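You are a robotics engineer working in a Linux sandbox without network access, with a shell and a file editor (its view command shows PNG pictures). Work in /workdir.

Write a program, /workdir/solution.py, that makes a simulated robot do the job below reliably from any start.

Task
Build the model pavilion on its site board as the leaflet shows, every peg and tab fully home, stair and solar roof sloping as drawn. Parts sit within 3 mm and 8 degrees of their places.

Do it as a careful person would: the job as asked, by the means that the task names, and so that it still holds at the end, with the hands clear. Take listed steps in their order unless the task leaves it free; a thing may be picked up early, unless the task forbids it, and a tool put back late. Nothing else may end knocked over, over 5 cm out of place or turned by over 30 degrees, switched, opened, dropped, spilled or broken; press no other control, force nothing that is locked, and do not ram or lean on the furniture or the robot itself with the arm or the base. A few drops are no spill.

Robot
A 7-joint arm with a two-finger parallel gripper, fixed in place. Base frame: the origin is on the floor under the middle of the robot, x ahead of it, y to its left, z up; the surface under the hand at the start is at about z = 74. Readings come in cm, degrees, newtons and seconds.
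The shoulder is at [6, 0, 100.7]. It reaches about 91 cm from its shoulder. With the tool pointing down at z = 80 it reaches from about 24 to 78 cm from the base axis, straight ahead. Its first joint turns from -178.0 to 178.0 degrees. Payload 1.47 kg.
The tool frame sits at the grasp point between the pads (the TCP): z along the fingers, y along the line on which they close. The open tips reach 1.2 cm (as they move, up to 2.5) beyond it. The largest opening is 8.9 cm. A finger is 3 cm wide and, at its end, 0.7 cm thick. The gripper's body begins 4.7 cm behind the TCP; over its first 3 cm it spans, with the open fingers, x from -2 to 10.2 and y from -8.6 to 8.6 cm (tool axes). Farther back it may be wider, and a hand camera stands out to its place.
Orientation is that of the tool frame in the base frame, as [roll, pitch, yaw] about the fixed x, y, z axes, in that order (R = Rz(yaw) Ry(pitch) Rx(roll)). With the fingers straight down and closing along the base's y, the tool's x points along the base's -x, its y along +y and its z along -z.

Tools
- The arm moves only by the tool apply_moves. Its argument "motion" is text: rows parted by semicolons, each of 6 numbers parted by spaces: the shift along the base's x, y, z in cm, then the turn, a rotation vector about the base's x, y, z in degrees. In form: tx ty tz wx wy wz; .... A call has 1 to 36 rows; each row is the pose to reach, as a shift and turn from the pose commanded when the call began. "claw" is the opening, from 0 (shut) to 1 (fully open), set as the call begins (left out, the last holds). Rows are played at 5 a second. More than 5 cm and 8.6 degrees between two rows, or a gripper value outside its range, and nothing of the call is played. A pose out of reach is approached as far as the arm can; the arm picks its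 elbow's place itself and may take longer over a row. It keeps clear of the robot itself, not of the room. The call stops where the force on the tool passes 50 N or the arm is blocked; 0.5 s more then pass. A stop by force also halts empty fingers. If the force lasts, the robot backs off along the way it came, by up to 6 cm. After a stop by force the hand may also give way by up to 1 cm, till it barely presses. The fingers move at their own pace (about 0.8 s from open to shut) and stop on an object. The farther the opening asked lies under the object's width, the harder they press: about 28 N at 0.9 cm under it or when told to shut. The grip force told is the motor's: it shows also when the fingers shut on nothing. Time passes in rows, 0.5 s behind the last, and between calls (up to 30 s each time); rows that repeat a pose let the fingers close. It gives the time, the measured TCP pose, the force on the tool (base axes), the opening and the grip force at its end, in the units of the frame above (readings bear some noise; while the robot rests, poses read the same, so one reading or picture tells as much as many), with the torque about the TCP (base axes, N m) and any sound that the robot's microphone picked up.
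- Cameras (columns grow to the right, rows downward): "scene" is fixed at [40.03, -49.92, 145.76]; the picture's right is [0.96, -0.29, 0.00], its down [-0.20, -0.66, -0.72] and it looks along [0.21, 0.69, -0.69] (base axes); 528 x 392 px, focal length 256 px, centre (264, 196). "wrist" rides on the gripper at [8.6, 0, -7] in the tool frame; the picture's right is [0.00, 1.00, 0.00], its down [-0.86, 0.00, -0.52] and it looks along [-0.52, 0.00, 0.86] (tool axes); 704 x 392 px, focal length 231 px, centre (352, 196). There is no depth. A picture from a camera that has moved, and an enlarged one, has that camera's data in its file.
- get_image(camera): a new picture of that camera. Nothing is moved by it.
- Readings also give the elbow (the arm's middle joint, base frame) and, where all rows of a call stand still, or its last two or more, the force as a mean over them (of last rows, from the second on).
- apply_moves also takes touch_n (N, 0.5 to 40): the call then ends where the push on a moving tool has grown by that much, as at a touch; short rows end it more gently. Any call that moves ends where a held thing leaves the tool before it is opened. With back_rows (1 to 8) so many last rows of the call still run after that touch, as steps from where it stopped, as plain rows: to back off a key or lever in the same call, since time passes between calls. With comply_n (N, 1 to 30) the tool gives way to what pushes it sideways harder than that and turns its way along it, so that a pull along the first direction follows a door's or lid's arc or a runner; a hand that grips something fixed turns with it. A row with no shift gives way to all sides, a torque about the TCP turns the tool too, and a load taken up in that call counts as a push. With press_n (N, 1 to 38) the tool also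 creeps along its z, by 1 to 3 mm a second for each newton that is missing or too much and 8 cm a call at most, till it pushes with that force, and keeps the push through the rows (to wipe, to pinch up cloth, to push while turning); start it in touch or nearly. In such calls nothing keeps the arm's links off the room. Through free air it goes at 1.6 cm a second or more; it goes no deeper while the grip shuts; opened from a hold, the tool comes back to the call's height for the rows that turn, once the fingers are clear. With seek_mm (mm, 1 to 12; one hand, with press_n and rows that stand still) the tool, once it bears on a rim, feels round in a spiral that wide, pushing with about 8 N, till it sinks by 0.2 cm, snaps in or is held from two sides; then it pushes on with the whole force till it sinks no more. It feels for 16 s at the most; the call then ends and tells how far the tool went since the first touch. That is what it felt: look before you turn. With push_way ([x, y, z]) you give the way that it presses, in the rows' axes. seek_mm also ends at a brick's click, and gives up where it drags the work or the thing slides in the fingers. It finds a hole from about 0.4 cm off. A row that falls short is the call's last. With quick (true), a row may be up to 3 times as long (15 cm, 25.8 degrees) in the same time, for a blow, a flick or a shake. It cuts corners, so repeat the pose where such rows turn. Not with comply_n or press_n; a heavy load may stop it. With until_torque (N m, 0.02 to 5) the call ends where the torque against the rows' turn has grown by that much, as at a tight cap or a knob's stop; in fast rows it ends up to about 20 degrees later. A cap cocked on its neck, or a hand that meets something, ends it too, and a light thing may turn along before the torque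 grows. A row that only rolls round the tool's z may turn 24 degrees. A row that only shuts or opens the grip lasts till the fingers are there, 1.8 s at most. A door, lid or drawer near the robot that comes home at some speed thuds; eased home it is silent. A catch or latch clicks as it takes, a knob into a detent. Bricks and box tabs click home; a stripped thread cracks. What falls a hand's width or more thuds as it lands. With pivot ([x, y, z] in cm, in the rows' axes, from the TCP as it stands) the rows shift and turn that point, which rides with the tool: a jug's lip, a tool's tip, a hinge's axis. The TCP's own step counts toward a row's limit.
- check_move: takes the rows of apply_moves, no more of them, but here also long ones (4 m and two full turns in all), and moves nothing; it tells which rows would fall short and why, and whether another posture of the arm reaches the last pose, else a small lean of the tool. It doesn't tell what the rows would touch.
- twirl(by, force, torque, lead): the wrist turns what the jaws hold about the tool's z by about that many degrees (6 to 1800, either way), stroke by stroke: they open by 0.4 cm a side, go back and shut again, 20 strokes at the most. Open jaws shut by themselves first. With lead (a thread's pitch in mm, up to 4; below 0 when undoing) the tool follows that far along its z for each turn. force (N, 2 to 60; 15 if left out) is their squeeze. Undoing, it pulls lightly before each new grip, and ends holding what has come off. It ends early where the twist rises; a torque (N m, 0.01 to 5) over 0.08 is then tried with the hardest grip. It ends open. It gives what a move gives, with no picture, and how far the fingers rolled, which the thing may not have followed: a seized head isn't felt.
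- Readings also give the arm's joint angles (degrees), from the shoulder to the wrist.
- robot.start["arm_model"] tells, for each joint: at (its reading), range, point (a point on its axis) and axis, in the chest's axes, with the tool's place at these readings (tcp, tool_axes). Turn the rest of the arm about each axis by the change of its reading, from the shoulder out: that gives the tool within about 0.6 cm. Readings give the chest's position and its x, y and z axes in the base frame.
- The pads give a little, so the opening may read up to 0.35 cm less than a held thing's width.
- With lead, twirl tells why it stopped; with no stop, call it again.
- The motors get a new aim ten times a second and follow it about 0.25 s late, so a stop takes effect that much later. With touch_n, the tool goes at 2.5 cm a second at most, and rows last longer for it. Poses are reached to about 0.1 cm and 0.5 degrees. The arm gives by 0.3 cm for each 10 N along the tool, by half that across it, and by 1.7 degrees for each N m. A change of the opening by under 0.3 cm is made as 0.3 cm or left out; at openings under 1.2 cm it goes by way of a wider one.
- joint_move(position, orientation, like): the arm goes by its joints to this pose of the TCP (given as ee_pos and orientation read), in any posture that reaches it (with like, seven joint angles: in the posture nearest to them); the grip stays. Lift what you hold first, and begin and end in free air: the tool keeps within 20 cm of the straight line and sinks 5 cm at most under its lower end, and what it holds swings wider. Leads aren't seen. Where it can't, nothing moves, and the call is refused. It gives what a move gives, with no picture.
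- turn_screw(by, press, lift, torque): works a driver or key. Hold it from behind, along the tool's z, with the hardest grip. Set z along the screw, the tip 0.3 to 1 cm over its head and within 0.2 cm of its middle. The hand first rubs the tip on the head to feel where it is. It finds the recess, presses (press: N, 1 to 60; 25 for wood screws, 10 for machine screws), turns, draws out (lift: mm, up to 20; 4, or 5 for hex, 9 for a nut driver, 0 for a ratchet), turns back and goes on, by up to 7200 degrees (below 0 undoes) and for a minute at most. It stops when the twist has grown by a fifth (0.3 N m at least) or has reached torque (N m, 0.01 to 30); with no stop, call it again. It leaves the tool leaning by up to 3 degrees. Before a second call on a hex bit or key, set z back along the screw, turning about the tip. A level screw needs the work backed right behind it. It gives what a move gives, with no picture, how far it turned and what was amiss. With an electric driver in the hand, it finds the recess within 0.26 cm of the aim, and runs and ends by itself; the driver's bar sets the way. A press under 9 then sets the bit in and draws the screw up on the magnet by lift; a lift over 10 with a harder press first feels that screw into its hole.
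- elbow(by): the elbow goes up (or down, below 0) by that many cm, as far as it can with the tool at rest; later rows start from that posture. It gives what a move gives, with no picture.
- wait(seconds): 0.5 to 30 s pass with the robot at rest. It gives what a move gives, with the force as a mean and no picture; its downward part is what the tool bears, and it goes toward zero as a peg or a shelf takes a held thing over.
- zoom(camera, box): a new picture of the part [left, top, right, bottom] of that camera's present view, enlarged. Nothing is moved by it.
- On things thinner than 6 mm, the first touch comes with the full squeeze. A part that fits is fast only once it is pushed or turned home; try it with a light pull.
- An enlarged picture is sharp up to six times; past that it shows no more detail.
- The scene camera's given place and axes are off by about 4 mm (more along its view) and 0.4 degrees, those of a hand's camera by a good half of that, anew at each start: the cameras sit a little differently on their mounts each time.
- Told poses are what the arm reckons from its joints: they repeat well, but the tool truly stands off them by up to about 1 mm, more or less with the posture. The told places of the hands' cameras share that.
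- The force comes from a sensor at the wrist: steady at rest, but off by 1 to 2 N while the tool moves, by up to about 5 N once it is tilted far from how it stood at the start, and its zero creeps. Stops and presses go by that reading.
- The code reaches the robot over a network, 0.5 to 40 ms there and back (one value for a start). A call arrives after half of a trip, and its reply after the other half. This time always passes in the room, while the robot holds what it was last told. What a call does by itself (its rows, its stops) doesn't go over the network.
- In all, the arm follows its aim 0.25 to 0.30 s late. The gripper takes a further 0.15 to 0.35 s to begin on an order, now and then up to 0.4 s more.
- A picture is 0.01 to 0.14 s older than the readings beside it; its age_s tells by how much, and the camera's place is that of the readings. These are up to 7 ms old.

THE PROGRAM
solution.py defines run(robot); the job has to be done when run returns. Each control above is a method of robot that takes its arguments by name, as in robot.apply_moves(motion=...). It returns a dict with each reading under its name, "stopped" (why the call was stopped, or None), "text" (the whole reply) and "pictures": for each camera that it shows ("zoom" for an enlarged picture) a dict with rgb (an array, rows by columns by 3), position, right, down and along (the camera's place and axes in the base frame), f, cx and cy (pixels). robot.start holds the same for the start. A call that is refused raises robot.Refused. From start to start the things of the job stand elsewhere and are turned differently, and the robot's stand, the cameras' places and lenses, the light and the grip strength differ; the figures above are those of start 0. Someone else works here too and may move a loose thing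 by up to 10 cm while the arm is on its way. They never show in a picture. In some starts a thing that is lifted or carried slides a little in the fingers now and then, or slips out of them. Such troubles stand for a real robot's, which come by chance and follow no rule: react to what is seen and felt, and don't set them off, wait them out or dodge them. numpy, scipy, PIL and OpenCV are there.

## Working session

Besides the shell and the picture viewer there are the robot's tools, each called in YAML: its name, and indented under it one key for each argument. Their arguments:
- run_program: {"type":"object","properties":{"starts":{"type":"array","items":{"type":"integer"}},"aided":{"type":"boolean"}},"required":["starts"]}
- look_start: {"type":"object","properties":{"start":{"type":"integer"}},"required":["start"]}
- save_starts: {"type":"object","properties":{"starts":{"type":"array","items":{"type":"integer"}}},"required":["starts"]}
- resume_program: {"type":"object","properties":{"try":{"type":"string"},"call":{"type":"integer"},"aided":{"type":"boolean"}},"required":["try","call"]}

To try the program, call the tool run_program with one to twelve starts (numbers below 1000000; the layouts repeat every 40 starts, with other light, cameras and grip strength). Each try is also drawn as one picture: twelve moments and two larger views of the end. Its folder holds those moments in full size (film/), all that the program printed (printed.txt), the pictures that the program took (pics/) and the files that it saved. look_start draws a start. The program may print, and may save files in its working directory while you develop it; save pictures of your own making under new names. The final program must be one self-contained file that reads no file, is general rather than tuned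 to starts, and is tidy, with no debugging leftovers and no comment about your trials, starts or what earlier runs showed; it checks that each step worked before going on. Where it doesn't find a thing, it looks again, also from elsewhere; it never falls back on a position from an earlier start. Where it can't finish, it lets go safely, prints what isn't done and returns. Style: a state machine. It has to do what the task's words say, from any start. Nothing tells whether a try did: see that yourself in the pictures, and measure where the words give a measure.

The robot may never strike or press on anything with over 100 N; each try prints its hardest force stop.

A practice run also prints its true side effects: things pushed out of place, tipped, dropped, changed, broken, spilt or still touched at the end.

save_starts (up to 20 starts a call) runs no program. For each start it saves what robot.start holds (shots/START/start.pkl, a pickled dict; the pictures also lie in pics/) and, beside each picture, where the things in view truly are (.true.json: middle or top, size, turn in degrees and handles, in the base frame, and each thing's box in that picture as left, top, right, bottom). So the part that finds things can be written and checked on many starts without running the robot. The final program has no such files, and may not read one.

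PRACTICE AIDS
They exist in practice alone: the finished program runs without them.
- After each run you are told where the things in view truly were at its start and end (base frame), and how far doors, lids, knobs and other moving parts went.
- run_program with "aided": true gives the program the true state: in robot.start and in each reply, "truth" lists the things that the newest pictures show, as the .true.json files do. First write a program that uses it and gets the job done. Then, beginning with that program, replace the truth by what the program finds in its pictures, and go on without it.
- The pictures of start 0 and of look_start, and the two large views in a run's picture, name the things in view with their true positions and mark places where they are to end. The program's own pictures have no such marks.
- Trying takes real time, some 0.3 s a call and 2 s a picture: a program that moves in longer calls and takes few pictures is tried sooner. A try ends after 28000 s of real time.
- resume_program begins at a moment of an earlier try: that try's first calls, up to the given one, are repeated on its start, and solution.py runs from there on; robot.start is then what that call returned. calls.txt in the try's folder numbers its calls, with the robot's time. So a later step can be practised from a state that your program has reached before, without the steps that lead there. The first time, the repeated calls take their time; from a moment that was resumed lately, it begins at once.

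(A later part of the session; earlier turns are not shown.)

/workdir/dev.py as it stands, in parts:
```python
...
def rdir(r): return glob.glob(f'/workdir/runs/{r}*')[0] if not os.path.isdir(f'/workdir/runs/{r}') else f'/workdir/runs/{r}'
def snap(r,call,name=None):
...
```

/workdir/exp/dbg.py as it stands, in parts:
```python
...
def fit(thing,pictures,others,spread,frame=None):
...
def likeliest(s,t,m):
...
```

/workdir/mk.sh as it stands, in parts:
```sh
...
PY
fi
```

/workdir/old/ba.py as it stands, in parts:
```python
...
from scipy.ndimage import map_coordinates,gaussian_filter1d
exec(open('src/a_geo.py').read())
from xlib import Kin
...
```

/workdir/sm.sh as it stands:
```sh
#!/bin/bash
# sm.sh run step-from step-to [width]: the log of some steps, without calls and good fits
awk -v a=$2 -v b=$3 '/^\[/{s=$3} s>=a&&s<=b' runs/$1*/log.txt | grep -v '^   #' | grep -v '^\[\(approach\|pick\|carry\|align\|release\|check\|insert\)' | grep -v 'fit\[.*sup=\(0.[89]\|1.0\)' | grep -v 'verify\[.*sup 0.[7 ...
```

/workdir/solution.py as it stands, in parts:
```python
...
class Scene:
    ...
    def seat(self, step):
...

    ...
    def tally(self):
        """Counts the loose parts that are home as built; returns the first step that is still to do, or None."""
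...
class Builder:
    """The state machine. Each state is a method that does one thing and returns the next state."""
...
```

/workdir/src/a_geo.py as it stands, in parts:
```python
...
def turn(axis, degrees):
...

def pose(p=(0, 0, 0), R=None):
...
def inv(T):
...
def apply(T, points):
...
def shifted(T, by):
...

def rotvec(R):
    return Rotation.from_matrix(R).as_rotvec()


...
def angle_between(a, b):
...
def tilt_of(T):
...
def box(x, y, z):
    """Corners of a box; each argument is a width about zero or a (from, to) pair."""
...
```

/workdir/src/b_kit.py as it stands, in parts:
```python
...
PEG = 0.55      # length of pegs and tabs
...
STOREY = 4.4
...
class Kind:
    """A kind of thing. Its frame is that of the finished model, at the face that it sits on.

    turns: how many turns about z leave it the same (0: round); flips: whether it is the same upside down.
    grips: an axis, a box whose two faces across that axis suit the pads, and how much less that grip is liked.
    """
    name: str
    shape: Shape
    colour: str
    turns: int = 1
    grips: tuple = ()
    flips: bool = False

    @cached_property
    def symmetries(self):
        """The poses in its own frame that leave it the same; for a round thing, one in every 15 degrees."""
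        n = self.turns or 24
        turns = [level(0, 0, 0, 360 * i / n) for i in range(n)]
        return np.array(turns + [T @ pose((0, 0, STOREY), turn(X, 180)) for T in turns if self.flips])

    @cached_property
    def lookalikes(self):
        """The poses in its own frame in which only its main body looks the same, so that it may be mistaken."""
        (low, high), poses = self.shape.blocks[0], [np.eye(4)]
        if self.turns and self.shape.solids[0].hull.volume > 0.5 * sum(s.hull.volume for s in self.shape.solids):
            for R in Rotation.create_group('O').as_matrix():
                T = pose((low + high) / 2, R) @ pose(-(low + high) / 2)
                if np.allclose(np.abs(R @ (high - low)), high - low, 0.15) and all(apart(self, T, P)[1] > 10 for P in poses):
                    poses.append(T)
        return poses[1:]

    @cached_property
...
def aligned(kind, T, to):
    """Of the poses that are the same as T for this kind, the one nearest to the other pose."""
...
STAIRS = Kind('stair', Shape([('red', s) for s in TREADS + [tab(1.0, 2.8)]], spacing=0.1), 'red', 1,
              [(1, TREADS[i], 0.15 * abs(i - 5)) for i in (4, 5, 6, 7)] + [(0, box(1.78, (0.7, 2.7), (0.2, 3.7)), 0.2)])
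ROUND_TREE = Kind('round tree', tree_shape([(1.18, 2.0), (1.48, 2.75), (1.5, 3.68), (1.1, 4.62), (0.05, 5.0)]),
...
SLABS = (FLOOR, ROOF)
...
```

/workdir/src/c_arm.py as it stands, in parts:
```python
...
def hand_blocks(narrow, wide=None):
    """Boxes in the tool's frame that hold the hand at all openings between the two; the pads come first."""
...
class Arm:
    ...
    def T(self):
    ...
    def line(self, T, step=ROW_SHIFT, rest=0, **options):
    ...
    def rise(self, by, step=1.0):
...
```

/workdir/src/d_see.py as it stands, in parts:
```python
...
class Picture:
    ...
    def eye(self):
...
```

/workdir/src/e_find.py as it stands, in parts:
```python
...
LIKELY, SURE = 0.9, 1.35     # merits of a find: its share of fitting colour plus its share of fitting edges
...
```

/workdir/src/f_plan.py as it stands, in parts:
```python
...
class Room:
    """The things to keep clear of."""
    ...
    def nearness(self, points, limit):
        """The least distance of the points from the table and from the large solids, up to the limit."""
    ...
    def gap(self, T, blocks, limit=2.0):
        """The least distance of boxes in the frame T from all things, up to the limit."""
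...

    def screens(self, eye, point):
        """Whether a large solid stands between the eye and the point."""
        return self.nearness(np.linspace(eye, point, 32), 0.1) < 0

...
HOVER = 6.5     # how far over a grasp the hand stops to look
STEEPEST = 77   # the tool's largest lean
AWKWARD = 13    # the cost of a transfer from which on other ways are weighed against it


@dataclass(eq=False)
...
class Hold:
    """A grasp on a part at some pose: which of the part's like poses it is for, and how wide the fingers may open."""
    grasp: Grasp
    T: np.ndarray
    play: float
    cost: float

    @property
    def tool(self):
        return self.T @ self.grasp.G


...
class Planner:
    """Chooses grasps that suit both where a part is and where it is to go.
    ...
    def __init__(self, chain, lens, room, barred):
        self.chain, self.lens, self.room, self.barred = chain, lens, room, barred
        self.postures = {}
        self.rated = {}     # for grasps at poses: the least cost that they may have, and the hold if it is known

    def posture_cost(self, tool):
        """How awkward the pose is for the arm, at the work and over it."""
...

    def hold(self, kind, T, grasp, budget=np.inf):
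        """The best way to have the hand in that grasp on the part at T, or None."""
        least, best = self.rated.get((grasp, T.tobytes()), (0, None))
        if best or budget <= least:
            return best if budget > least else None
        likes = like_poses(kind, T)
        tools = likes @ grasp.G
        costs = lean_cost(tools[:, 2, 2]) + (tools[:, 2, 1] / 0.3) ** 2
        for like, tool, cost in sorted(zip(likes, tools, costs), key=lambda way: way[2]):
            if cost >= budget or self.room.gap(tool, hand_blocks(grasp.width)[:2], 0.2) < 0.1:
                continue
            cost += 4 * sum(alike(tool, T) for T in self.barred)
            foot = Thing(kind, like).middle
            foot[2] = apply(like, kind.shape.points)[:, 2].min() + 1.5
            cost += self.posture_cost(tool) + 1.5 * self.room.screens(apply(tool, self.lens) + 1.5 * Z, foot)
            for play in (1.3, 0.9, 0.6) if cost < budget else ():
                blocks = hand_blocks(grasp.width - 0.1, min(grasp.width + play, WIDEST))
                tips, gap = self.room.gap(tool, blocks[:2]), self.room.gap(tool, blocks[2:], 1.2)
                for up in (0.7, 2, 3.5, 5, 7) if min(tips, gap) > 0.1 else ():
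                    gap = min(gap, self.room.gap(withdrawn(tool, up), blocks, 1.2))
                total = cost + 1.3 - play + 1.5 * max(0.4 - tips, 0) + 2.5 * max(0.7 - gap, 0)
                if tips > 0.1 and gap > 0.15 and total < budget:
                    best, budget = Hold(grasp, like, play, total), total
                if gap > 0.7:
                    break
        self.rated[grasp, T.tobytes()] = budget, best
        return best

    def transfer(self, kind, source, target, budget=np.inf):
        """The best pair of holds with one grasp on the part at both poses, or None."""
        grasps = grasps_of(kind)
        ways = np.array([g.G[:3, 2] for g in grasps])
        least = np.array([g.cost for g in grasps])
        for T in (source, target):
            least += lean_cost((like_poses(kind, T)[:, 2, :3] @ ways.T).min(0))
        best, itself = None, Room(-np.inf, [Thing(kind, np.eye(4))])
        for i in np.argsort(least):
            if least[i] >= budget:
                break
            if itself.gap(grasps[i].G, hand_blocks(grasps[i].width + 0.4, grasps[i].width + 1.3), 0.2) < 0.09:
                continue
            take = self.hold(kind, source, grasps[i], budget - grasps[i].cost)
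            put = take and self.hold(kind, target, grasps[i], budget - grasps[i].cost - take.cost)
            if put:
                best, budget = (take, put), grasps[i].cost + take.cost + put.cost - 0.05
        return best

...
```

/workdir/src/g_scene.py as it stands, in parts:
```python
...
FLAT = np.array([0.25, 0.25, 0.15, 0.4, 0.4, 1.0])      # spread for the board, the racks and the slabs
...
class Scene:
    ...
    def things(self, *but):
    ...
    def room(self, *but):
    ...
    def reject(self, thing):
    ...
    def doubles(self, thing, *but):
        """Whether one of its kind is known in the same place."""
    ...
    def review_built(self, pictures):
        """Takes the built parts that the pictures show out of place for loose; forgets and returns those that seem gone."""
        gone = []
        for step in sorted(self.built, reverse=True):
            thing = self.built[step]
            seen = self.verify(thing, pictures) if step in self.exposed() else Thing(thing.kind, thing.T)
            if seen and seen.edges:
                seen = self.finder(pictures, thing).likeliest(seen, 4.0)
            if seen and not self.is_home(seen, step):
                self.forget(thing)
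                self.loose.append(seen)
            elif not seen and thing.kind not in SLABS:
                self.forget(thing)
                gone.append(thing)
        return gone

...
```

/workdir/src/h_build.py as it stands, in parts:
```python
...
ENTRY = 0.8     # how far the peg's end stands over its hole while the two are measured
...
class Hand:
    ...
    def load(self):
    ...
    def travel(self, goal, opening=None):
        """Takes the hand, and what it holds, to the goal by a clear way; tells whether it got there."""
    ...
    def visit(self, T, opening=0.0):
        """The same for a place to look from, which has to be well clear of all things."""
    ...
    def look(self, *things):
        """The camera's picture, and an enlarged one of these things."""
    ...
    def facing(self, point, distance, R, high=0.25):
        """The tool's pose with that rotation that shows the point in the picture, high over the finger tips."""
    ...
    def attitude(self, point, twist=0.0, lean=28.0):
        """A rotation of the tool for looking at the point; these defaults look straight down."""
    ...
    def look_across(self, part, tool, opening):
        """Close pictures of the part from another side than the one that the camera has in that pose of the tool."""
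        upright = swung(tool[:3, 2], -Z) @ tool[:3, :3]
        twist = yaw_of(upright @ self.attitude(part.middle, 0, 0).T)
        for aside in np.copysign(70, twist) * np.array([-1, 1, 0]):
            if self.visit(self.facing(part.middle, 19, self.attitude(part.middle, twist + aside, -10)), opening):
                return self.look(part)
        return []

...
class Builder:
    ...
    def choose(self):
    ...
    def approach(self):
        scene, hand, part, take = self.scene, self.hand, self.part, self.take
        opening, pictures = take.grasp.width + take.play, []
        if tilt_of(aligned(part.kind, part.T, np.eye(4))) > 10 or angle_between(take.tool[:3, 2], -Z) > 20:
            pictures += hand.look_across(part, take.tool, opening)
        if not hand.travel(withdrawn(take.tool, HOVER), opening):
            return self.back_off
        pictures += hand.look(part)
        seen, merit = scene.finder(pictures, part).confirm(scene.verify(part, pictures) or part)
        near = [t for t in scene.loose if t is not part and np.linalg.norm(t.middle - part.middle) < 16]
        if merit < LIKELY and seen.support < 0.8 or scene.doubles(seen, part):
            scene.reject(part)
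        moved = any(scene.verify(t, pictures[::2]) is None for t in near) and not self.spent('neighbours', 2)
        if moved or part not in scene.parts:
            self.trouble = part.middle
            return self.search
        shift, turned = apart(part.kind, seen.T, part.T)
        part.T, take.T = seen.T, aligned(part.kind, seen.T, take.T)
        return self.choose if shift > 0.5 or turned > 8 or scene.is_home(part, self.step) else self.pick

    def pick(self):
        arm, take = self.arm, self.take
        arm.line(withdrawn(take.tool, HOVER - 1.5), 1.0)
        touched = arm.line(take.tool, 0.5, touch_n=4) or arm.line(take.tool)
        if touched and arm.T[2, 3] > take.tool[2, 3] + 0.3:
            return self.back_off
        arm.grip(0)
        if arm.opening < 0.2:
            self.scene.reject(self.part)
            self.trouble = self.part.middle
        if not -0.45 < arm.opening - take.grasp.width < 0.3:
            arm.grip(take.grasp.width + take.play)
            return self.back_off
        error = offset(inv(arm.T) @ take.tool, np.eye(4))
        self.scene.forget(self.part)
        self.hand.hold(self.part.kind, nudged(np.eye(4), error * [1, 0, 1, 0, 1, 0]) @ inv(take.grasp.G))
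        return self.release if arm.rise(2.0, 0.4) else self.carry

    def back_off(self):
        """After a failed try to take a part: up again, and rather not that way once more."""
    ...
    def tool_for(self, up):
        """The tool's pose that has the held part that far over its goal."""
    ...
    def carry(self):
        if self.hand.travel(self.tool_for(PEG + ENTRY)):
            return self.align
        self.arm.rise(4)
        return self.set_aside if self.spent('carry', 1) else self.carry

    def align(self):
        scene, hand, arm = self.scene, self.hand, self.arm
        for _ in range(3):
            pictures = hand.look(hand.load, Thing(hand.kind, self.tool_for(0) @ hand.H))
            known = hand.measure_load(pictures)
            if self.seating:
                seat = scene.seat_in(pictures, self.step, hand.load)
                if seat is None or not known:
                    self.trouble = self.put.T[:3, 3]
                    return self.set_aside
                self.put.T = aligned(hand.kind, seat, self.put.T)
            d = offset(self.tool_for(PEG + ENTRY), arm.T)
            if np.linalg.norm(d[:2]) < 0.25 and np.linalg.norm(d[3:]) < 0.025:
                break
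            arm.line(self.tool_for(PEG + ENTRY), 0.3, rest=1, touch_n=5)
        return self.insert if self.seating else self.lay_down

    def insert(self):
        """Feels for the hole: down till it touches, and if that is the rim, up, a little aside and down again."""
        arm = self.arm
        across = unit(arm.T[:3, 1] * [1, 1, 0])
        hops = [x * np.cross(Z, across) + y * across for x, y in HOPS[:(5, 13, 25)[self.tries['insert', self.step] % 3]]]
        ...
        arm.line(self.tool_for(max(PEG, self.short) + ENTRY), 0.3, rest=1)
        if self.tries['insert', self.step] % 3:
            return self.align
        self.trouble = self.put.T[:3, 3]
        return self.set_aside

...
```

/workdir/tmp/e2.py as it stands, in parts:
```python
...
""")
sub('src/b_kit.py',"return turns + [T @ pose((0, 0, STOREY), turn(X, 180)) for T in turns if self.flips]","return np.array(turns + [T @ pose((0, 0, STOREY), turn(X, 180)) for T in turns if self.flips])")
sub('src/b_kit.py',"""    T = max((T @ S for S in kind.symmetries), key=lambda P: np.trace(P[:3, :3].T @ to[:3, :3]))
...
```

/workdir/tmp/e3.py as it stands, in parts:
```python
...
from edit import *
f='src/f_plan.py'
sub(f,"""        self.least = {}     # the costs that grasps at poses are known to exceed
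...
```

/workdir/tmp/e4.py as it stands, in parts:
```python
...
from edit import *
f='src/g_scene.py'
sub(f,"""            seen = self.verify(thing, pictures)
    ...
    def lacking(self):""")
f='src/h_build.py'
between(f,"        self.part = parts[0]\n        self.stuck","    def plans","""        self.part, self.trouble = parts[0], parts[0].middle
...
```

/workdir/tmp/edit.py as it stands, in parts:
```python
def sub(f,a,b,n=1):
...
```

```bash
cd /workdir && cp -r src old/src_029 && cat tmp/edit.py && cat > tmp/e30.py <<'E'
import sys; sys.path.insert(0,'tmp')
from edit import *
sub('src/a_geo.py','''def rotvec(R):''','''def half_turn(point, axis):
    return pose(point, turn(axis, 180)) @ inv(pose(point))


def rotvec(R):''')
sub('src/b_kit.py','''    grips: an axis, a box whose two faces across that axis suit the pads, and how much less that grip is liked.
''','''    grips: an axis, a box whose two faces across that axis suit the pads, and how much less that grip is liked.
    mimics: poses in its own frame in which its outline is nearly the same.
''')
sub('src/b_kit.py','''    flips: bool = False
''','''    flips: bool = False
    mimics: tuple = ()
''')
sub('src/b_kit.py','''        return poses[1:]
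''','''        return poses[1:] + list(self.mimics)
''')
sub('src/b_kit.py','''"""The poses in its own frame in which only its main body looks the same, so that it may be mistaken."""''','''"""The poses in its own frame in which it may be mistaken: its mimics, and those that leave its main body the same."""''')
sub('src/b_kit.py','''T @ pose((0, 0, STOREY), turn(X, 180)) for''','''T @ half_turn(Z * STOREY / 2, X) for''')
sub('src/b_kit.py','''for i in (4, 5, 6, 7)] + [(0, box(1.78, (0.7, 2.7), (0.2, 3.7)), 0.2)])''','''for i in (3, 4, 5, 6)] + [(0, box(1.78, (0.7, 2.7), (0.2, 3.7)), 0.2)],
              mimics=[half_turn((0, 2.8, 0), Z - Y), half_turn((0, -0.35, 2.81), (0, -0.624, 0.7))])''')

sub('src/f_plan.py','''    def screens(self, eye, point):''','''    def sweep(self, corners, by):
        """The least distance of all things from a body with these corners as it moves by that much, up to a cm."""
        corners = np.vstack([corners, corners + by])
        planes = ConvexHull(corners).equations
        near = self.points[((self.points > corners.min(0) - 1) & (self.points < corners.max(0) + 1)).all(1)]
        return (near @ planes[:, :3].T + planes[:, 3]).max(1).min(initial=self.nearness(corners, 1.0))

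    def ways_out(self, corners):
        """The level shifts after which a body with these corners can rise past all things, the best first."""
        def shaft(shift):
            return self.sweep(corners + shift + 0.6 * Z, 20 * Z)

        shifts = [0 * X]
        if shaft(0 * X) < 0.6:
            snug = min(self.sweep(corners, 0), 0.3) - 0.1
            tries = (length * turn(Z, a)[0] for length in (1.2, 2.5, 4.5) for a in range(0, 360, 30))
            shifts += [s for s in tries if self.sweep(corners, s) > snug]
        return sorted((s for s in shifts if shaft(s) > 0.05), key=lambda s: 0.08 * np.linalg.norm(s) - shaft(s))

    def screens(self, eye, point):''')
sub('src/f_plan.py','''STEEPEST = 77''','''LIFT = 1.1      # how far a part is raised before it moves sideways
STEEPEST = 77''')
sub('src/f_plan.py','''    """A grasp on a part at some pose: which of the part's like poses it is for, and how wide the fingers may open."""
    grasp: Grasp
    T: np.ndarray
    play: float
    cost: float
''','''    """A grasp on a part at some pose."""
    grasp: Grasp
    T: np.ndarray       # which of the part's like poses it is for
    play: float         # how much wider the fingers may open
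    aside: np.ndarray   # the shift to where the part can go straight up or down
    blind: bool         # whether something stands between the camera and the part
    cost: float
''')
sub('src/f_plan.py','''        self.postures = {}
''','''        self.postures, self.exits = {}, {}
''')
sub('src/f_plan.py','''    def hold(self, kind, T, grasp, budget=np.inf):''','''    def ways_out(self, kind, T):
        if T.tobytes() not in self.exits:
            self.exits[T.tobytes()] = self.room.ways_out(apply(T, kind.shape.points) + LIFT * Z)
        return self.exits[T.tobytes()]

    def aside(self, kind, T, tool, width):
        """The first of the part's ways out that suits the hand too, or None."""
        return next((s for s in self.ways_out(kind, T)
                     if all(self.room.gap(shifted(tool, s + up * Z), hand_blocks(width), 0.2) > 0.1 for up in (LIFT, 4, 8))), None)

    def hold(self, kind, T, grasp, budget=np.inf):''')
sub('src/f_plan.py','''            cost += self.posture_cost(tool) + 1.5 * self.room.screens(apply(tool, self.lens) + 1.5 * Z, foot)
''','''            blind = self.room.screens(apply(tool, self.lens) + 1.5 * Z, foot)
            cost += self.posture_cost(tool) + 4 * blind
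''')
sub('src/f_plan.py','''                if tips > 0.1 and gap > 0.15 and total < budget:
                    best, budget = Hold(grasp, like, play, total), total
''','''                aside = self.aside(kind, T, tool, grasp.width) if tips > 0.1 and gap > 0.15 and total < budget else None
                if aside is not None:
                    best, budget = Hold(grasp, like, play, aside, blind, total), total
''')
sub('src/f_plan.py','''        for i in np.argsort(least):
''','''        for i in np.argsort(least) if self.ways_out(kind, source) else ():
''')

sub('src/g_scene.py','''likeliest(seen, 4.0)''','''likeliest(seen, 6.0)''')
sub('src/g_scene.py','''            elif not seen and thing.kind not in SLABS:
''','''            elif not seen and (thing.kind not in SLABS or fit(thing, pictures, self.things(), FLAT).support < 0.3):
''')

sub('src/h_build.py','''            if self.visit(self.facing(part.middle, 19, self.attitude(part.middle, twist + aside, -10)), opening):
                return self.look(part)
''','''            T = self.facing(part.middle, 19, self.attitude(part.middle, twist + aside, -10))
            if not self.scene.room(part).screens((T @ self.camera)[:3, 3], part.middle) and self.visit(T, opening):
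                return self.look(part)
''')
sub('src/h_build.py','''        if tilt_of(aligned(part.kind, part.T, np.eye(4))) > 10 or angle_between(take.tool[:3, 2], -Z) > 20:
''','''        if take.blind or tilt_of(aligned(part.kind, part.T, np.eye(4))) > 10 or angle_between(take.tool[:3, 2], -Z) > 20:
''')
sub('src/h_build.py','''        if merit < LIKELY and seen.support < 0.8 or scene.doubles(seen, part):
            scene.reject(part)
''','''        if merit < LIKELY and seen.support < 0.8 or scene.doubles(seen, part):
            scene.reject(part)
            self.barred.append(take.tool)
''')
sub('src/h_build.py','''        return self.release if arm.rise(2.0, 0.4) else self.carry

''','''        if arm.rise(LIFT, 0.4):
            return self.release
        self.step_aside(take)
        return self.carry

    def step_aside(self, hold):
        if hold.aside.any():
            self.arm.line(shifted(self.arm.aim, hold.aside), 0.4, rest=1, touch_n=5)

''')
sub('src/h_build.py','''        if self.hand.travel(self.tool_for(PEG + ENTRY)):
            return self.align
''','''        """Takes the part close to its goal, or, where that would hide it from the camera, high over it."""
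        if self.hand.travel(shifted(self.tool_for(11 if self.put.blind else PEG + ENTRY), self.put.aside)):
            return self.align
''')
sub('src/h_build.py','''                    self.trouble = self.put.T[:3, 3]
                    return self.set_aside
''','''                    self.trouble = self.put.T[:3, 3]
                    self.step_aside(self.put)
                    return self.set_aside
''')
sub('src/h_build.py','''        if self.tries['insert', self.step] % 3:
            return self.align
''','''        self.step_aside(self.put)
        if self.tries['insert', self.step] % 3:
            return self.carry if self.put.blind else self.align
''')
E
python3 tmp/e30.py && cat tmp/y4.py tmp/y6.py tmp/u7.py
```

```text
def sub(f,a,b,n=1):
    s=open(f).read(); assert s.count(a)>=1,(f,a); open(f,'w').write(s.replace(a,b,n))
def between(f,a,b,new):
    s=open(f).read(); i=s.index(a); j=s.index(b,i) if b else len(s); open(f,'w').write(s[:i]+new+s[j:])
from dev import *
r='027_start10'; b=snap(r,493,'choose'); sc=b.scene
class H: camera=b.camera
b.hand=H; b.tries=Counter(); b.stuck[COLUMN]=2
for i in range(5):
    t0=time.time(); s=b.choose(); print(s.__name__,b.step,b.part.kind.name,b.part.middle,b.part in sc.loose,b.seating,'%.0fs'%(time.time()-t0),'lean %.0f'%angle_between(b.take.tool[:3,2],-Z),b.take.cost,b.take.play)
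    if s!=b.approach: break
    sc.forget(b.part); sc.loose.append(Thing(b.part.kind,b.put.T))
# replays all slow 'choose' states of logged runs
from dev import *
import re
for r in sys.argv[1:]:
    L=[l for l in open(rdir(r)+'/log.txt') if l.startswith('[') or l.startswith('  grasp')]
    for i,l in enumerate(L[:-2]):
        if l.startswith('[choose]'):
            nxt=next(x for x in L[i+1:] if x.startswith('[')); dt=int(nxt.split('real=')[1])-int(l.split('real=')[1])
            if dt>8:
                b=snap(r,int(l.split()[4]),'choose'); b.tries=Counter()
                class H: camera=b.camera
                b.hand=H; t0=time.time(); s=b.choose()
                print(r,l.split()[4],'was %ds now %.0fs'%(dt,time.time()-t0),s.__name__,b.part.kind.name,'%.2f %.2f %.2f'%(b.take.grasp.cost,b.take.cost,b.put.cost),b.seating,'|',*re.findall(r'costs (\S+ \S+ \S+).*(seat|rest)',L[i+1]),flush=True)
from dev import *
r,c0,c1=sys.argv[1],int(sys.argv[2]),int(sys.argv[3])
b=snap(r,c0,'search'); P=scans(r,b,c1,c0); sc=b.scene
before=list(sc.parts)
t0=time.time(); sc.update(P); print('%.1fs'%(time.time()-t0),'lacking',[k.name for k in sc.lacking()])
new=[t for t in sc.parts if t not in before]; ims=[]
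for t in new:
    print(t.kind.name,t.middle,'tilt %.0f sup %.2f merit %.2f'%(tilt_of(t.T),t.support,sc.finder(P,t).merit(t)))
    ims+=[crop(p,t,sc.things(),330) for p in P[:4]]
if len(sys.argv)>4:
    t=Thing(COLUMN,pose([float(a) for a in sys.argv[4:7]])@pose(-COLUMN.shape.middle)); ims+=[crop(p,t,[],330,9) for p in P[:4]]
cv2.imwrite('tmp/a.png',tile(ims,min(4,len(P))))
```

```bash
cd /workdir && grep -n "def scans" -A14 dev.py | head -40; cat > tmp/z2.py <<'E'
from dev import *
for r,c in (('029_start17',None),('029_start19',941),('029_start19',965),('029_start19',1305),('029_start18',None),('027_start12',None),('026_start11',None)):
    S=pickle.load(open(rdir(r)+'/dbg.pkl','rb'))['snaps']
    if c is None:
        L=list(S.values()); c=[L[i-1][0] for i in range(1,len(L)) if L[i][1]=='approach' and L[i][2]==16][-1]
    b=snap(r,c,'choose'); b.tries=Counter()
    class H: camera=b.camera
    b.hand=H; t0=time.time(); s=b.choose()
    print(r,c,'%.0fs'%(time.time()-t0),s.__name__,b.part.kind.name,'w %.1f'%b.take.grasp.width,'%.2f %.2f %.2f'%(b.take.grasp.cost,b.take.cost,b.put.cost),b.seating,'aside',b.take.aside,b.scene.board.T[:3,:3].T@b.put.aside,'blind',b.take.blind,b.put.blind,'lean %.0f>%.0f'%tuple(angle_between(h.tool[:3,2],-Z) for h in (b.take,b.put)),flush=True)
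E
python3 tmp/z2.py
```

```text
71:def scans(r,b,upto,since=0):
72-    C=calls_of(r)
73-    return [pic(r,c[0],b,0,True) for i,c in enumerate(C) if c[1]=='get_image' and since<=c[0]<=upto and [x[1] for x in C[i+1:i+5]]==['zoom']*4]
74-@lru_cache(None)
75-def metas(r):
76-    C=[c[0] for c in calls_of(r) if c[1] in('get_image','zoom')]
77-    F=sorted([f for f in glob.glob(rdir(r)+'/pics/*.json') if '/000_' not in f and 'true' not in f],key=lambda f:int(os.path.basename(f).split('_')[0]))
78-    return [(c,json.load(open(f))) for c,f in zip(C[-len(F):],F[-len(C):])]
79-@lru_cache(12)
80-def rawpic(r,c,scan):
81-    w=raw(r,c); return mosaic(w,[raw(r,c+i) for i in range(1,5)]) if scan else w
82-def logged(r,n,T,tool,op,f,centre):
83-    for c,j in metas(r)[::-1]:
84-        if c<=n and np.linalg.norm(T[:3,3]-j['position'])<0.7 and T[:3,2]@j['along']>0.999 and T[:3,0]@j['right']>0.999:
85-            for k in (1,2):
029_start17 658 1s approach stair w 2.8 3.30 2.25 2.96 True aside [ 0.  -1.2  0. ] [1.105 0.469 0.002] blind False False lean 45>45
029_start19 941 158s approach stair w 2.8 3.30 2.69 2.37 False aside [0. 0. 0.] [0. 0. 0.] blind False False lean 45>45
029_start19 965 6s approach stair w 2.1 2.18 0.46 4.78 True aside [0. 0. 0.] [0.774 0.917 0.   ] blind False False lean 15>15
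029_start19 1305 2s approach stair w 1.4 2.88 4.38 4.28 True aside [-0.6   -1.039  0.   ] [0.773 0.918 0.003] blind False False lean 6>15
029_start18 1032 2s approach stair w 1.4 2.54 0.00 0.34 True aside [0. 0. 0.] [ 1.025  0.624 -0.001] blind False False lean 0>0
027_start12 1369 0s approach stair w 2.1 3.24 2.74 2.32 True aside [0. 0. 0.] [1.105 0.469 0.002] blind False False lean 45>45
026_start11 934 0s approach stair w 2.1 3.24 2.80 2.31 True aside [0. 0. 0.] [1.026 0.622 0.001] blind False False lean 45>45
```

```bash
cd /workdir && python3 tmp/u7.py 029_start5 835 856
```

```text
7.8s lacking []
stair [66.547  2.163 77.786] tilt 90 sup 0.62 merit 1.27
```

View /workdir/tmp/a.png

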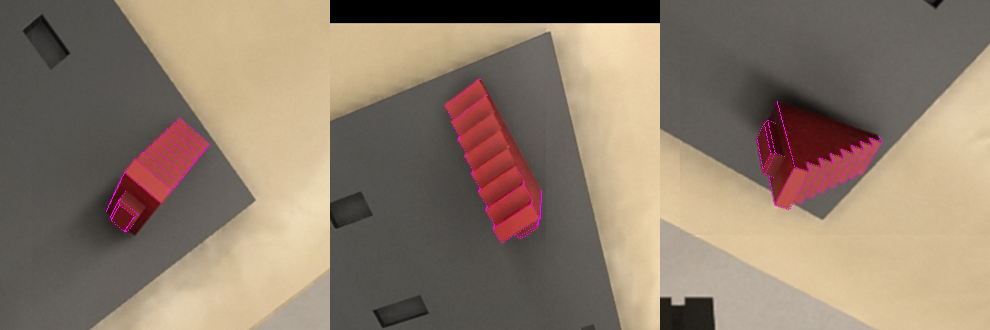

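```bash
cd /workdir && python3 - <<'E'
import sys; sys.path.insert(0,'tmp')
from edit import *
sub('src/f_plan.py','4 * blind','BLIND * blind')
sub('src/f_plan.py','''are weighed against it
''','''are weighed against it
BLIND = 4       # the cost of a hold in which the camera can't see the part
''')
E
./mk.sh 20 && cat >> solution.py <<'E'
DROPS={16:[1.0],17:[0.9],18:[1.0]}
_ch=Builder.choose
def choose(s):
    global BLIND
    BLIND=-0.0 if s.scene.tally()==16 and s.scene.board.T[1,3]>15 else 4
    if BLIND==0:
        scr=Room.screens; hd=Planner.hold
        def hold(p,kind,T,g,budget=np.inf):
            h=hd(p,kind,T,g,budget)
            return None if h and not h.blind and np.linalg.norm(T[:3,3]-s.scene.seat(16)[:3,3])<0.01 else h
        Planner.hold=hold
        global like_poses
        try: return _ch(s)
        finally: Planner.hold=hd
    return _ch(s)
Builder.choose=choose
E
```

```text
(no output)
```

run_program:
  starts: [17,19,12,6]

```text
start 17: the program ran to its end; ended at 1065 s after 685 calls; force stops 0; side effects: none; picture: runs/030_start17/film.png
truly, at the start (base frame, cm): model site board middle [44.0, 6.4, 74.9], turned -83.0 degrees; grey lift core middle [28.8, 3.5, 76.5], turned -110.0 degrees; white column middle [32.5, 41.0, 77.2], turned -90.0 degrees; white column middle [32.5, 36.0, 77.2], turned -90.0 degrees; white column middle [32.5, 31.0, 77.2], turned -90.0 degrees; white column middle [32.5, 26.0, 77.2], turned -90.0 degrees; orange wall middle [38.0, 40.0, 76.9], turned -90.0 degrees; yellow end wall middle [41.1, -18.1, 77.2], turned -96.0 degrees; teal window screen middle [35.1, -21.0, 76.9], turned -96.0 degrees; round tree middle [46.9, 32.4, 76.8], turned -115.0 degrees; orange wall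 middle [38.0, 32.8, 76.9], turned -90.0 degrees; yellow end wall middle [40.7, -22.6, 77.2], turned -96.0 degrees; teal window screen middle [31.1, -20.6, 76.9], turned -96.0 degrees; round tree middle [31.3, 48.9, 76.8], turned 63.0 degrees; pointed tree middle [59.4, 15.9, 77.5], turned -50.0 degrees; red stair middle [31.8, -11.5, 76.8], turned -82.0 degrees
truly, at the end (base frame, cm): model site board middle [44.0, 6.4, 74.9], turned -83.0 degrees; orange wall middle [41.0, 10.3, 77.7], turned -83.0 degrees; yellow end wall middle [46.0, 2.7, 83.0], turned -83.0 degrees; teal window screen middle [41.3, 8.6, 82.7], turned 97.0 degrees; round tree middle [31.3, 48.9, 76.8], turned 63.0 degrees; red stair middle [61.2, -29.0, 74.7], turned 111.0 degrees; solar roof middle [45.7, 5.6, 86.4], turned -83.0 degrees; white upper floor middle [45.2, 9.0, 82.7], turned -83.0 degrees; grey roof middle [45.2, 9.0, 86.1], turned -83.0 degrees; blue dome middle [44.9, 11.0, 87.8], turned 175.0 degrees; model parts holder middle [36.9, -25.7, 74.5], turned -96.0 degrees; leaflet middle [78.8, 4.2, 87.3], turned -86.0 degrees
CAPPED at step 16
built 16 real 2140 s 0:sear 16:reco 16:sear 16:lay_ 16:sear 16:lay_ 16:sear 16:lay_ 16:sear 16:lay_ 16:sear 16:lay_ 16:sear

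start 19: the program ran to its end; ended at 1240 s after 799 calls; force stops 0; side effects: none; picture: runs/030_start19/film.png
truly, at the start (base frame, cm): model site board middle [49.0, 29.5, 74.9], turned -140.0 degrees; grey lift core middle [34.5, 39.4, 76.5], turned -53.0 degrees; orange wall middle [16.3, 51.6, 76.9], turned -45.0 degrees; yellow end wall middle [58.9, 16.3, 77.2], turned -40.0 degrees; teal window screen middle [57.9, 9.7, 76.9], turned -40.0 degrees; round tree middle [18.5, 64.5, 76.8], turned -130.0 degrees; orange wall middle [21.4, 46.5, 76.9], turned -45.0 degrees; yellow end wall middle [62.3, 13.4, 77.2], turned -40.0 degrees; teal window screen middle [55.4, 6.6, 76.9], turned -40.0 degrees; round tree middle [6.9, 55.3, 76.8], turned 131.0 degrees; pointed tree middle [31.4, 34.6, 77.5], turned 179.0 degrees; red stair middle [89.1, -0.5, 76.8], turned -145.0 degrees; solar roof middle [57.5, -4.2, 75.1], turned 105.0 degrees; gold lantern middle [87.1, 9.5, 75.2], turned 159.0 degrees; white upper floor middle [37.0, 63.8, 76.5], turned 146.0 degrees; grey roof middle [81.9, 20.0, 74.9], turned 76.0 degrees
truly, at the end (base frame, cm): model site board middle [49.0, 29.5, 74.9], turned -140.0 degrees; yellow end wall middle [56.9, 34.1, 83.0], turned 40.0 degrees; round tree middle [42.6, 33.3, 78.0], turned 40.0 degrees; orange wall middle [50.7, 34.2, 77.7], turned -140.0 degrees; yellow end wall middle [47.1, 25.9, 83.0], turned 40.0 degrees; teal window screen middle [49.4, 33.1, 82.7], turned 40.0 degrees; round tree middle [51.0, 40.4, 78.0], turned 170.0 degrees; pointed tree middle [37.1, 26.6, 78.7], turned -53.0 degrees; solar roof middle [49.3, 27.8, 86.4], turned -140.0 degrees; gold lantern middle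 [53.5, 31.3, 90.1], turned -128.0 degrees; white upper floor middle [52.0, 30.0, 82.7], turned 40.0 degrees; grey roof middle [52.0, 30.0, 86.1], turned -140.0 degrees; blue dome middle [53.5, 31.3, 87.8], turned -32.0 degrees; model parts holder middle [62.8, 8.5, 74.5], turned -40.0 degrees; leaflet middle [71.0, 58.0, 87.3], turned -41.0 degrees; model parts holder middle [20.8, 47.1, 74.5], turned -45.0 degrees
built 20 real 1995 s 14:reco 14:sear 14:lay_ 16:lay_ 16:reco 16:sear 16:lay_ 16:sear 16:lay_ 16:sear 17:reco 17:sear 18:reco 18:sear

start 12: the program ran to its end; ended at 945 s after 645 calls; force stops 0; side effects: none; picture: runs/030_start12/film.png
truly, at the start (base frame, cm): model site board middle [47.8, -3.5, 74.9], turned -83.0 degrees; grey lift core middle [52.9, 16.8, 76.5], turned -112.0 degrees; white column middle [33.2, 30.5, 77.2], turned -90.0 degrees; white column middle [33.2, 25.5, 77.2], turned -90.0 degrees; white column middle [33.2, 20.5, 77.2], turned -90.0 degrees; white column middle [33.2, 15.5, 77.2], turned -90.0 degrees; orange wall middle [38.7, 29.5, 76.9], turned -90.0 degrees; yellow end wall middle [39.1, -25.2, 77.2], turned -93.0 degrees; teal window screen middle [33.2, -28.4, 76.9], turned -93.0 degrees; round tree middle [30.5, 5.6, 76.8], turned 69.0 degrees; orange wall middle [38.7, 22.3, 76.9], turned -90.0 degrees; yellow end wall middle [38.9, -29.7, 77.2], turned -93.0 degrees; teal window screen middle [29.2, -28.2, 76.9], turned -93.0 degrees; round tree middle [54.8, 32.3, 76.8], turned 166.0 degrees; pointed tree middle [32.2, -10.5, 77.5], turned 168.0 degrees; red stair middle [48.2, -54.6, 76.8], turned 19.0 degrees
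truly, at the end (base frame, cm): model site board middle [47.8, -3.6, 74.9], turned -83.0 degrees; white column middle [45.8, -7.7, 78.0], turned -129.0 degrees; yellow end wall middle [48.3, 5.5, 83.0], turned 97.0 degrees; round tree middle [41.1, -6.9, 78.0], turned -145.0 degrees; orange wall middle [44.8, 0.4, 77.7], turned -83.0 degrees; yellow end wall middle [49.9, -7.2, 83.0], turned -83.0 degrees; teal window screen middle [45.1, -1.4, 82.7], turned -83.0 degrees; round tree middle [39.8, 4.0, 78.0], turned 132.0 degrees; pointed tree middle [43.7, -15.2, 78.7], turned 78.0 degrees; red stair middle [51.3, -9.6, 78.0], turned -82.0 degrees; solar roof middle [49.6, -4.4, 86.4], turned -83.0 degrees; gold lantern middle [48.8, 1.1, 90.1], turned 57.0 degrees; white upper floor middle [49.0, -0.9, 82.7], turned -83.0 degrees; grey roof middle [49.1, -0.9, 86.1], turned -83.0 degrees; blue dome middle [48.8, 1.1, 87.8], turned -101.0 degrees; leaflet middle [78.5, -5.4, 87.3], turned -93.0 degrees
built 20 real 1172 s 13:back 13:sear 16:reco 16:sear 17:reco 17:sear 18:reco 18:sear

start 6: the program ran to its end; ended at 1013 s after 798 calls; force stops 0; side effects: none; picture: runs/030_start6/film.png
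truly, at the start (base frame, cm): model site board middle [54.2, 32.7, 74.9], turned -49.0 degrees; grey lift core middle [41.9, 17.6, 76.5], turned -91.0 degrees; white column middle [11.4, 45.7, 77.2], turned -46.0 degrees; white column middle [14.9, 42.0, 77.2], turned -46.0 degrees; white column middle [18.3, 38.4, 77.2], turned -46.0 degrees; white column middle [21.8, 34.8, 77.2], turned -46.0 degrees; orange wall middle [16.1, 48.7, 76.9], turned -46.0 degrees; yellow end wall middle [62.6, 11.0, 77.2], turned -48.0 degrees; teal window screen middle [60.8, 4.6, 76.9], turned -48.0 degrees; round tree middle [33.6, 24.2, 76.8], turned 147.0 degrees; orange wall middle [21.1, 43.5, 76.9], turned -46.0 degrees; yellow end wall middle [65.6, 7.7, 77.2], turned -48.0 degrees; teal window screen middle [57.8, 1.9, 76.9], turned -48.0 degrees; round tree middle [10.7, 60.9, 76.8], turned 96.0 degrees; pointed tree middle [43.3, 56.5, 77.5], turned -145.0 degrees; red stair middle [79.3, -6.5, 76.8], turned 2.0 degrees
truly, at the end (base frame, cm): model site board middle [54.2, 32.6, 74.9], turned -49.0 degrees; white column middle [60.9, 33.3, 78.0], turned -169.0 degrees; white column middle [46.5, 37.7, 78.0], turned -19.0 degrees; white column middle [54.9, 28.1, 78.0], turned -78.0 degrees; yellow end wall middle [49.5, 40.4, 83.0], turned 131.0 degrees; round tree middle [33.6, 24.2, 76.8], turned 147.0 degrees; orange wall middle [49.5, 34.2, 77.7], turned -49.0 degrees; yellow end wall middle [58.0, 30.7, 83.0], turned -49.0 degrees; teal window screen middle [50.7, 32.9, 82.7], turned -48.0 degrees; round tree middle [10.7, 60.9, 76.8], turned 96.0 degrees; pointed tree middle [43.3, 56.5, 77.5], turned -145.0 degrees; red stair middle [73.1, 37.6, 74.9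], turned 80.0 degrees; solar roof middle [56.0, 32.9, 86.4], turned -49.0 degrees; gold lantern middle [52.4, 37.0, 90.1], turned -40.0 degrees; white upper floor middle [53.7, 35.5, 82.7], turned 131.0 degrees; grey roof middle [53.8, 35.6, 86.1], turned -49.0 degrees
Not done, as there is no way to take the stair: stair, pointed tree, round tree, round tree
built 16 real 1445 s 16:lay_ 16:reco 16:sear 16:sear 16:drag 16:sear 16:drag 16:sear 16:drag 16:sear 16:drag 16:sear 16:drag 16:sear 16:drag 16:sear 16:drag 16:sear 16:drag 16:sear
```

```bash
cd /workdir && ./sm.sh 030_start17 16 16 190 | head -70; echo; ./sm.sh 030_start6 16 16 190 | head -30
```

```text
 !! made drop [50.06, -2.03, 93.94]
[recover] step 16 call 440 t=657 real=855
[search] step 16 call 442 t=666 real=857
 find stair: 1.54 [62.14 -0.82 74.74] yaw -99 tilt 138 sup 0.94 2.8s
[choose] step 16 call 463 t=682 real=884
 grasp stair G [0. 4.25 2.08] z [0. -0.26 0.97] w 1.8 costs 2.45 1.50 6.29 play 1.3 1.3 lean 27>50 rest [60.33 -31.02 76.75] [-0.53 -0.7 0.47]
 fit[measure_load] #481 stair: d=[-0.15 0. 0.13] r=[-0.23 0.85 -0.91] sup=0.79 n=582 at [60.55 -31.03 78.11] tilt 119.0
[lay_down] step 16 call 481 t=737 real=1093
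 fit[check] #487 stair: d=[0.07 -0.16 0.06] r=[0.6 1.26 0.45] sup=0.29 n=509 at [60.4 -31.2 76.81] tilt 118.8
[search] step 16 call 487 t=744 real=1099
 !! gone[review] #508 stair [61.68 -29.73 75.74]
 find stair: 1.48 [61.44 -28.68 74.71] yaw 111 tilt 138 sup 0.83 2.4s
[choose] step 16 call 508 t=764 real=1123
 grasp stair G [0. 1.73 -0.08] z [0. -0.26 0.97] w 1.8 costs 1.38 1.06 4.04 play 1.3 1.3 lean 27>28 rest [60.94 -30.43 78.4] [-0.47 -0.17 0.87]
[lay_down] step 16 call 525 t=817 real=1333
 fit[check] #531 stair: d=[0.09 -0.21 -0.09] r=[3.76 -1.68 1.76] sup=0.29 n=569 at [61.09 -30.59 78.35] tilt 146.3
[search] step 16 call 531 t=824 real=1340
 !! gone[review] #552 stair [61.82 -29.59 76.5]
 find stair: 1.46 [61.37 -28.92 74.7] yaw 87 tilt 138 sup 0.86 1.9s
[choose] step 16 call 552 t=840 real=1362
 grasp stair G [0. 1.85 -0.31] z [0. -0.5 0.87] w 1.8 costs 1.45 0.19 5.62 play 1.3 1.3 lean 12>40 rest [60.33 -31.02 76.75] [-0.53 -0.7 0.47]
[lay_down] step 16 call 569 t=892 real=1552
 fit[check] #575 stair: d=[0.21 -0.02 -0.12] r=[-0.49 0.62 -4.44] sup=0.41 n=440 at [60.51 -31.05 76.61] tilt 118.8
[search] step 16 call 575 t=900 real=1560
 !! gone[review] #596 stair [61.93 -29.72 75.54]
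 find stair: 1.50 [61.57 -29.14 74.71] yaw 107 tilt 138 sup 0.87 1.9s
[choose] step 16 call 596 t=915 real=1582
 grasp stair G [0. 1.73 -0.08] z [0. -0.26 0.97] w 1.8 costs 1.38 1.02 4.04 play 1.3 1.3 lean 27>28 rest [60.94 -30.43 78.4] [-0.47 -0.17 0.87]
[lay_down] step 16 call 613 t=968 real=1771
 fit[check] #619 stair: d=[-0.17 0.02 0.05] r=[-0.01 -1.82 -1.07] sup=0.28 n=590 at [60.79 -30.39 78.47] tilt 148.8
[search] step 16 call 619 t=976 real=1778
 !! gone[review] #640 stair [61.57 -29.55 76.57]
 find stair: 1.51 [60.92 -28.57 74.7] yaw 80 tilt 138 sup 0.88 1.9s
[choose] step 16 call 640 t=990 real=1797
 grasp stair G [0. 1.85 -0.31] z [0. -0.5 0.87] w 1.8 costs 1.45 0.18 5.62 play 1.3 1.3 lean 12>40 rest [60.33 -31.02 76.75] [-0.53 -0.7 0.47]
[lay_down] step 16 call 657 t=1043 real=1975
 fit[check] #663 stair: d=[0. -0.03 -0.07] r=[-0.71 -1.01 -2.42] sup=0.40 n=458 at [60.35 -31.07 76.65] tilt 117.8
[search] step 16 call 663 t=1050 real=1983
 !! gone[review] #684 stair [61.75 -29.69 75.62]
 find stair: 1.49 [61.32 -28.96 74.69] yaw 111 tilt 138 sup 0.85 1.7s
[choose] step 16 call 684 t=1065 real=2004
 grasp stair G [0. 1.73 -0.08] z [0. -0.26 0.97] w 1.8 costs 1.38 1.06 4.04 play 1.3 1.3 lean 27>28 rest [60.94 -30.43 78.4] [-0.47 -0.17 0.87]

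[lay_down] step 16 call 412 t=646 real=924
[choose] step 16 call 418 t=653 real=930
 grasp stair G [1.62 1.75 5.63] z [-0.26 0. -0.97] w 2.1 costs 2.18 0.67 0.89 play 1.3 1.3 lean 15>15 seat
 !! made drop [64.01, 29.39, 94.49]
[recover] step 16 call 431 t=675 real=953
[search] step 16 call 433 t=685 real=954
 find stair: 1.52 [72.15 35.84 74.86] yaw 164 tilt 90 sup 0.93 4.1s
[choose] step 16 call 454 t=702 real=985
[search] step 16 call 454 t=702 real=987
[choose] step 16 call 454 t=702 real=987
[drag] step 16 call 454 t=702 real=989
[search] step 16 call 460 t=731 real=1007
 find stair: 0.00 0.0s
 !! short #461 row 6 (row 6: the arm is stretched; short by 0.8 cm and 0.0 degrees)
joints allow a turn [27.1, 58.9, -13.8, 21.1, 27.2, 80.5, 142.4]
 find stair: 1.43 [73.09 37.55 74.93] yaw 164 tilt 90 sup 0.94 4.8s
[choose] step 16 call 503 t=753 real=1058
[drag] step 16 call 503 t=753 real=1060
[search] step 16 call 503 t=753 real=1060
 find stair: 0.00 0.0s
 find stair: 1.45 [73.1 37.55 74.95] yaw 164 tilt 90 sup 0.95 3.5s
[choose] step 16 call 545 t=787 real=1108
[drag] step 16 call 545 t=787 real=1109
[search] step 16 call 545 t=787 real=1109
 find stair: 0.00 0.0s
 find stair: 1.43 [73.1 37.56 74.93] yaw 164 tilt 90 sup 0.94 7.1s
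[choose] step 16 call 587 t=821 real=1165
[drag] step 16 call 587 t=821 real=1167
[search] step 16 call 587 t=821 real=1167
 find stair: 0.00 0.0s
```

```bash
cd /workdir && ./sm.sh 030_start19 14 17 190 | head -60; grep -h "  grasp.*rest" runs/0[12]*/log.txt runs/030*/log.txt | sed 's/  */ /g' | awk '{k=$2; sub(/.*rest \[[^]]*\]/,""); print k,$0}' | sort | uniq -c | sort -k2,2 -k1nr | head -50
```

```text
 !! stop #360  12: the held thing left the tool [55.96, 12.34, 84.99]
[recover] step 14 call 360 t=517 real=672
[search] step 14 call 362 t=520 real=674
 find solar roof: 1.40 [58.8 11.56 75.73] yaw 133 tilt 168 sup 0.80 6.7s
[choose] step 14 call 383 t=533 real=702
 grasp solar roof G [0. 1.58 -1.69] z [0. -0.71 0.71] w 2.4 costs 1.39 1.36 2.75 play 1.3 1.3 lean 33>45 rest [39.49 56.87 75.8] [-0. -1. -0.]
[lay_down] step 14 call 400 t=590 real=803
[choose] step 14 call 406 t=596 real=810
 grasp solar roof G [0. 1.26 3.27] z [0. -0.71 -0.71] w 2.4 costs 1.68 2.82 3.94 play 1.3 0.6 lean 45>45 seat
 == seated solar roof [0.25 -0.13 0.04] [-0.23 -0.19 -0.54] in tool [0.15 -0.11 -0.22] calls 8 -> release
[choose] step 14 call 435 t=644 real=880
 grasp lantern G [-0.67 0. 2.96] z [0.5 0. -0.87] w 1.5 costs 1.82 1.18 1.47 play 1.3 1.3 lean 30>30 seat
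 == seated lantern [0.1 0.05 -0.14] [0.15 -0.45 -0.] in tool [0. 0.08 0.16] calls 2 -> release
[choose] step 15 call 457 t=685 real=939
 grasp stair G [2.47 1.4 4.57] z [-0.71 0. -0.71] w 2.8 costs 3.30 2.68 2.37 play 1.3 1.3 lean 45>45 rest [38.99 57.16 74.55] [-0. -0. -1.]
[lay_down] step 16 call 475 t=746 real=1146
[choose] step 16 call 481 t=753 real=1154
 grasp stair G [1.5 2.1 6.4] z [0. 0. -1.] w 1.4 costs 2.91 0.29 0.55 play 1.3 1.3 lean 0>0 seat
 !! made drop [46.02, 19.64, 95.17]
[recover] step 16 call 494 t=775 real=1184
[search] step 16 call 496 t=786 real=1185
 find stair: 1.54 [55.65 15.29 75.67] yaw -105 tilt 139 sup 0.89 6.7s
[choose] step 16 call 517 t=800 real=1220
 grasp stair G [0. 1.2 -0.42] z [0. 0. 1.] w 1.8 costs 1.43 1.90 3.04 play 1.3 1.3 lean 41>42 rest [40.17 56.25 79.67] [-0.2 0.64 0.74]
 fit[confirm] #525 stair: d=[0. -0. 0.] r=[0.01 0. -0.] sup=0.78 n=1447 at [57.05 14.85 77.35] tilt 138.4
 fit[measure_load] #535 stair: d=[0.1 0. 0.04] r=[-0.02 0.8 0.07] sup=0.77 n=475 at [40.07 56.3 81.06] tilt 137.1
[lay_down] step 16 call 535 t=856 real=1453
 fit[check] #541 stair: d=[-0.16 -0.02 -0.] r=[0.68 -0.81 -0.72] sup=0.30 n=560 at [40.01 56.22 79.65] tilt 137.8
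[search] step 16 call 541 t=863 real=1461
 !! gone[review] #562 stair [38.86 57.17 78.]
 find stair: 1.36 [42.09 56.37 76.78] yaw 61 tilt 90 sup 0.88 1.7s
[choose] step 16 call 562 t=881 real=1484
 grasp stair G [0. -0.47 3.41] z [0. 0.71 -0.71] w 1.8 costs 1.39 2.75 2.38 play 1.3 1.3 lean 45>45 rest [38.99 57.16 74.55] [-0. -0. -1.]
[lay_down] step 16 call 583 t=940 real=1662
[choose] step 16 call 589 t=947 real=1670
 grasp stair G [1.5 2.1 6.4] z [0. 0. -1.] w 1.4 costs 2.91 0.00 0.55 play 1.3 1.3 lean 0>0 seat
 fit[measure_load] #605 stair: d=[-0. 0. 0.] r=[0. 0. 0.] sup=0.00 n=0 at [45.87 23.32 77.2] tilt 0.3
 fit[measure_load] #605 stair: d=[-0. 0. 0.] r=[0. 0. 0.] sup=0.00 n=0 at [45.87 23.32 77.2] tilt 0.3
 == seated stair [0.02 -0.02 -0.01] [0.08 -0.25 0.04] in tool [-0. 0.03 0.01] calls 2 -> release
 fit[check] #611 stair: d=[0. 0. 0.] r=[0. 0. 0.] sup=0.00 n=0 at [45.81 23.36 75.8] tilt 0.0
[search] step 16 call 611 t=987 real=1717
[choose] step 16 call 632 t=1001 real=1739
 grasp pointed tree G [0. 0. 3.71] z [0. 0. -1.] w 2.4 costs 1.20 0.00 0.01 play 1.3 1.3 lean 0>0 seat
 !! made drop [36.29, 28.03, 82.84]
[let_down] step 17 call 644 t=1020 real=1759
[recover] step 17 call 645 t=1026 real=1761
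[search] step 17 call 647 t=1029 real=1766
 find pointed tree: 1.49 [31.74 20.35 75.06] yaw -92 tilt 106 sup 0.91 0.7s
[choose] step 17 call 668 t=1042 real=1788
 grasp pointed tree G [-2.4 0. 3.04] z [0.71 0. -0.71] w 2.4 costs 2.38 7.13 2.60 play 1.3 1.3 lean 62>45 seat
 == seated pointed tree [-0.02 0.07 -0.] [0.01 0.11 0.] in tool [0.05 -0. -0.05] calls 2 -> release
[choose] step 17 call 694 t=1086 real=1830
 grasp round tree G [0.5 0. 4.78] z [0. 0. -1.] w 3.0 costs 1.38 0.00 0.27 play 1.3 1.3 lean 1>0 seat
      2 column  [-1. -0. -0.]
      2 column  [-1. 0. 0.]
      1 column  [ 0.5 -0.87 -0. ]
      1 column  [ 0.5 -0.87 0. ]
      1 column  [ 1. -0. -0.]
      1 column  [-0. -0. -1.]
      1 column  [-0.87 -0.5 0. ]
      1 dome  [-0. -0. -1.]
      3 lantern  [-1. -0. -0.08]
      1 lantern  [ 1. -0. -0.08]
      1 lift  [ 0. -1. -0.]
      1 lift  [-1. -0. -0.]
      4 orange  [-0. -0. -1.]
      3 orange  [-0. 1. -0.]
      2 orange  [ 1. 0. -0.]
      1 orange  [-1. -0. -0.]
      2 pointed  [-0.97 -0. 0.23]
      1 pointed  [ 0.97 -0. 0.23]
      1 pointed  [-0. -0. -1.]
      1 roof  [-0.88 -0.37 -0.31]
      1 round  [-0.95 -0. -0.3 ]
      1 round  [-1. -0. -0.02]
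     12 solar  [-0. -1. -0.]
      3 solar  [ 0.56 -0. -0.83]
      1 solar  [-0. -0. -1.]
      1 solar  [-0. 1. -0.]
      9 stair  [-0. -0. -1.]
      4 stair  [-1. -0. -0.]
      3 stair  [-0.47 -0.17 0.87]
      3 stair  [-0.53 -0.7 0.47]
      1 stair  [-0.2 0.64 0.74]
      2 upper  [-0. -0. -1.]
      1 upper  [ 0.55 -0. 0.83]
      1 upper  [-0. -0.74 0.67]
      7 window  [-1. -0. -0.]
      5 window  [ 1. 0. -0.]
      7 yellow  [-0. -0. 1.]
      2 yellow  [ 1. 0. -0.]
      1 yellow  [-0. -0. -1.]
      1 yellow  [-1. -0. 0.]
```

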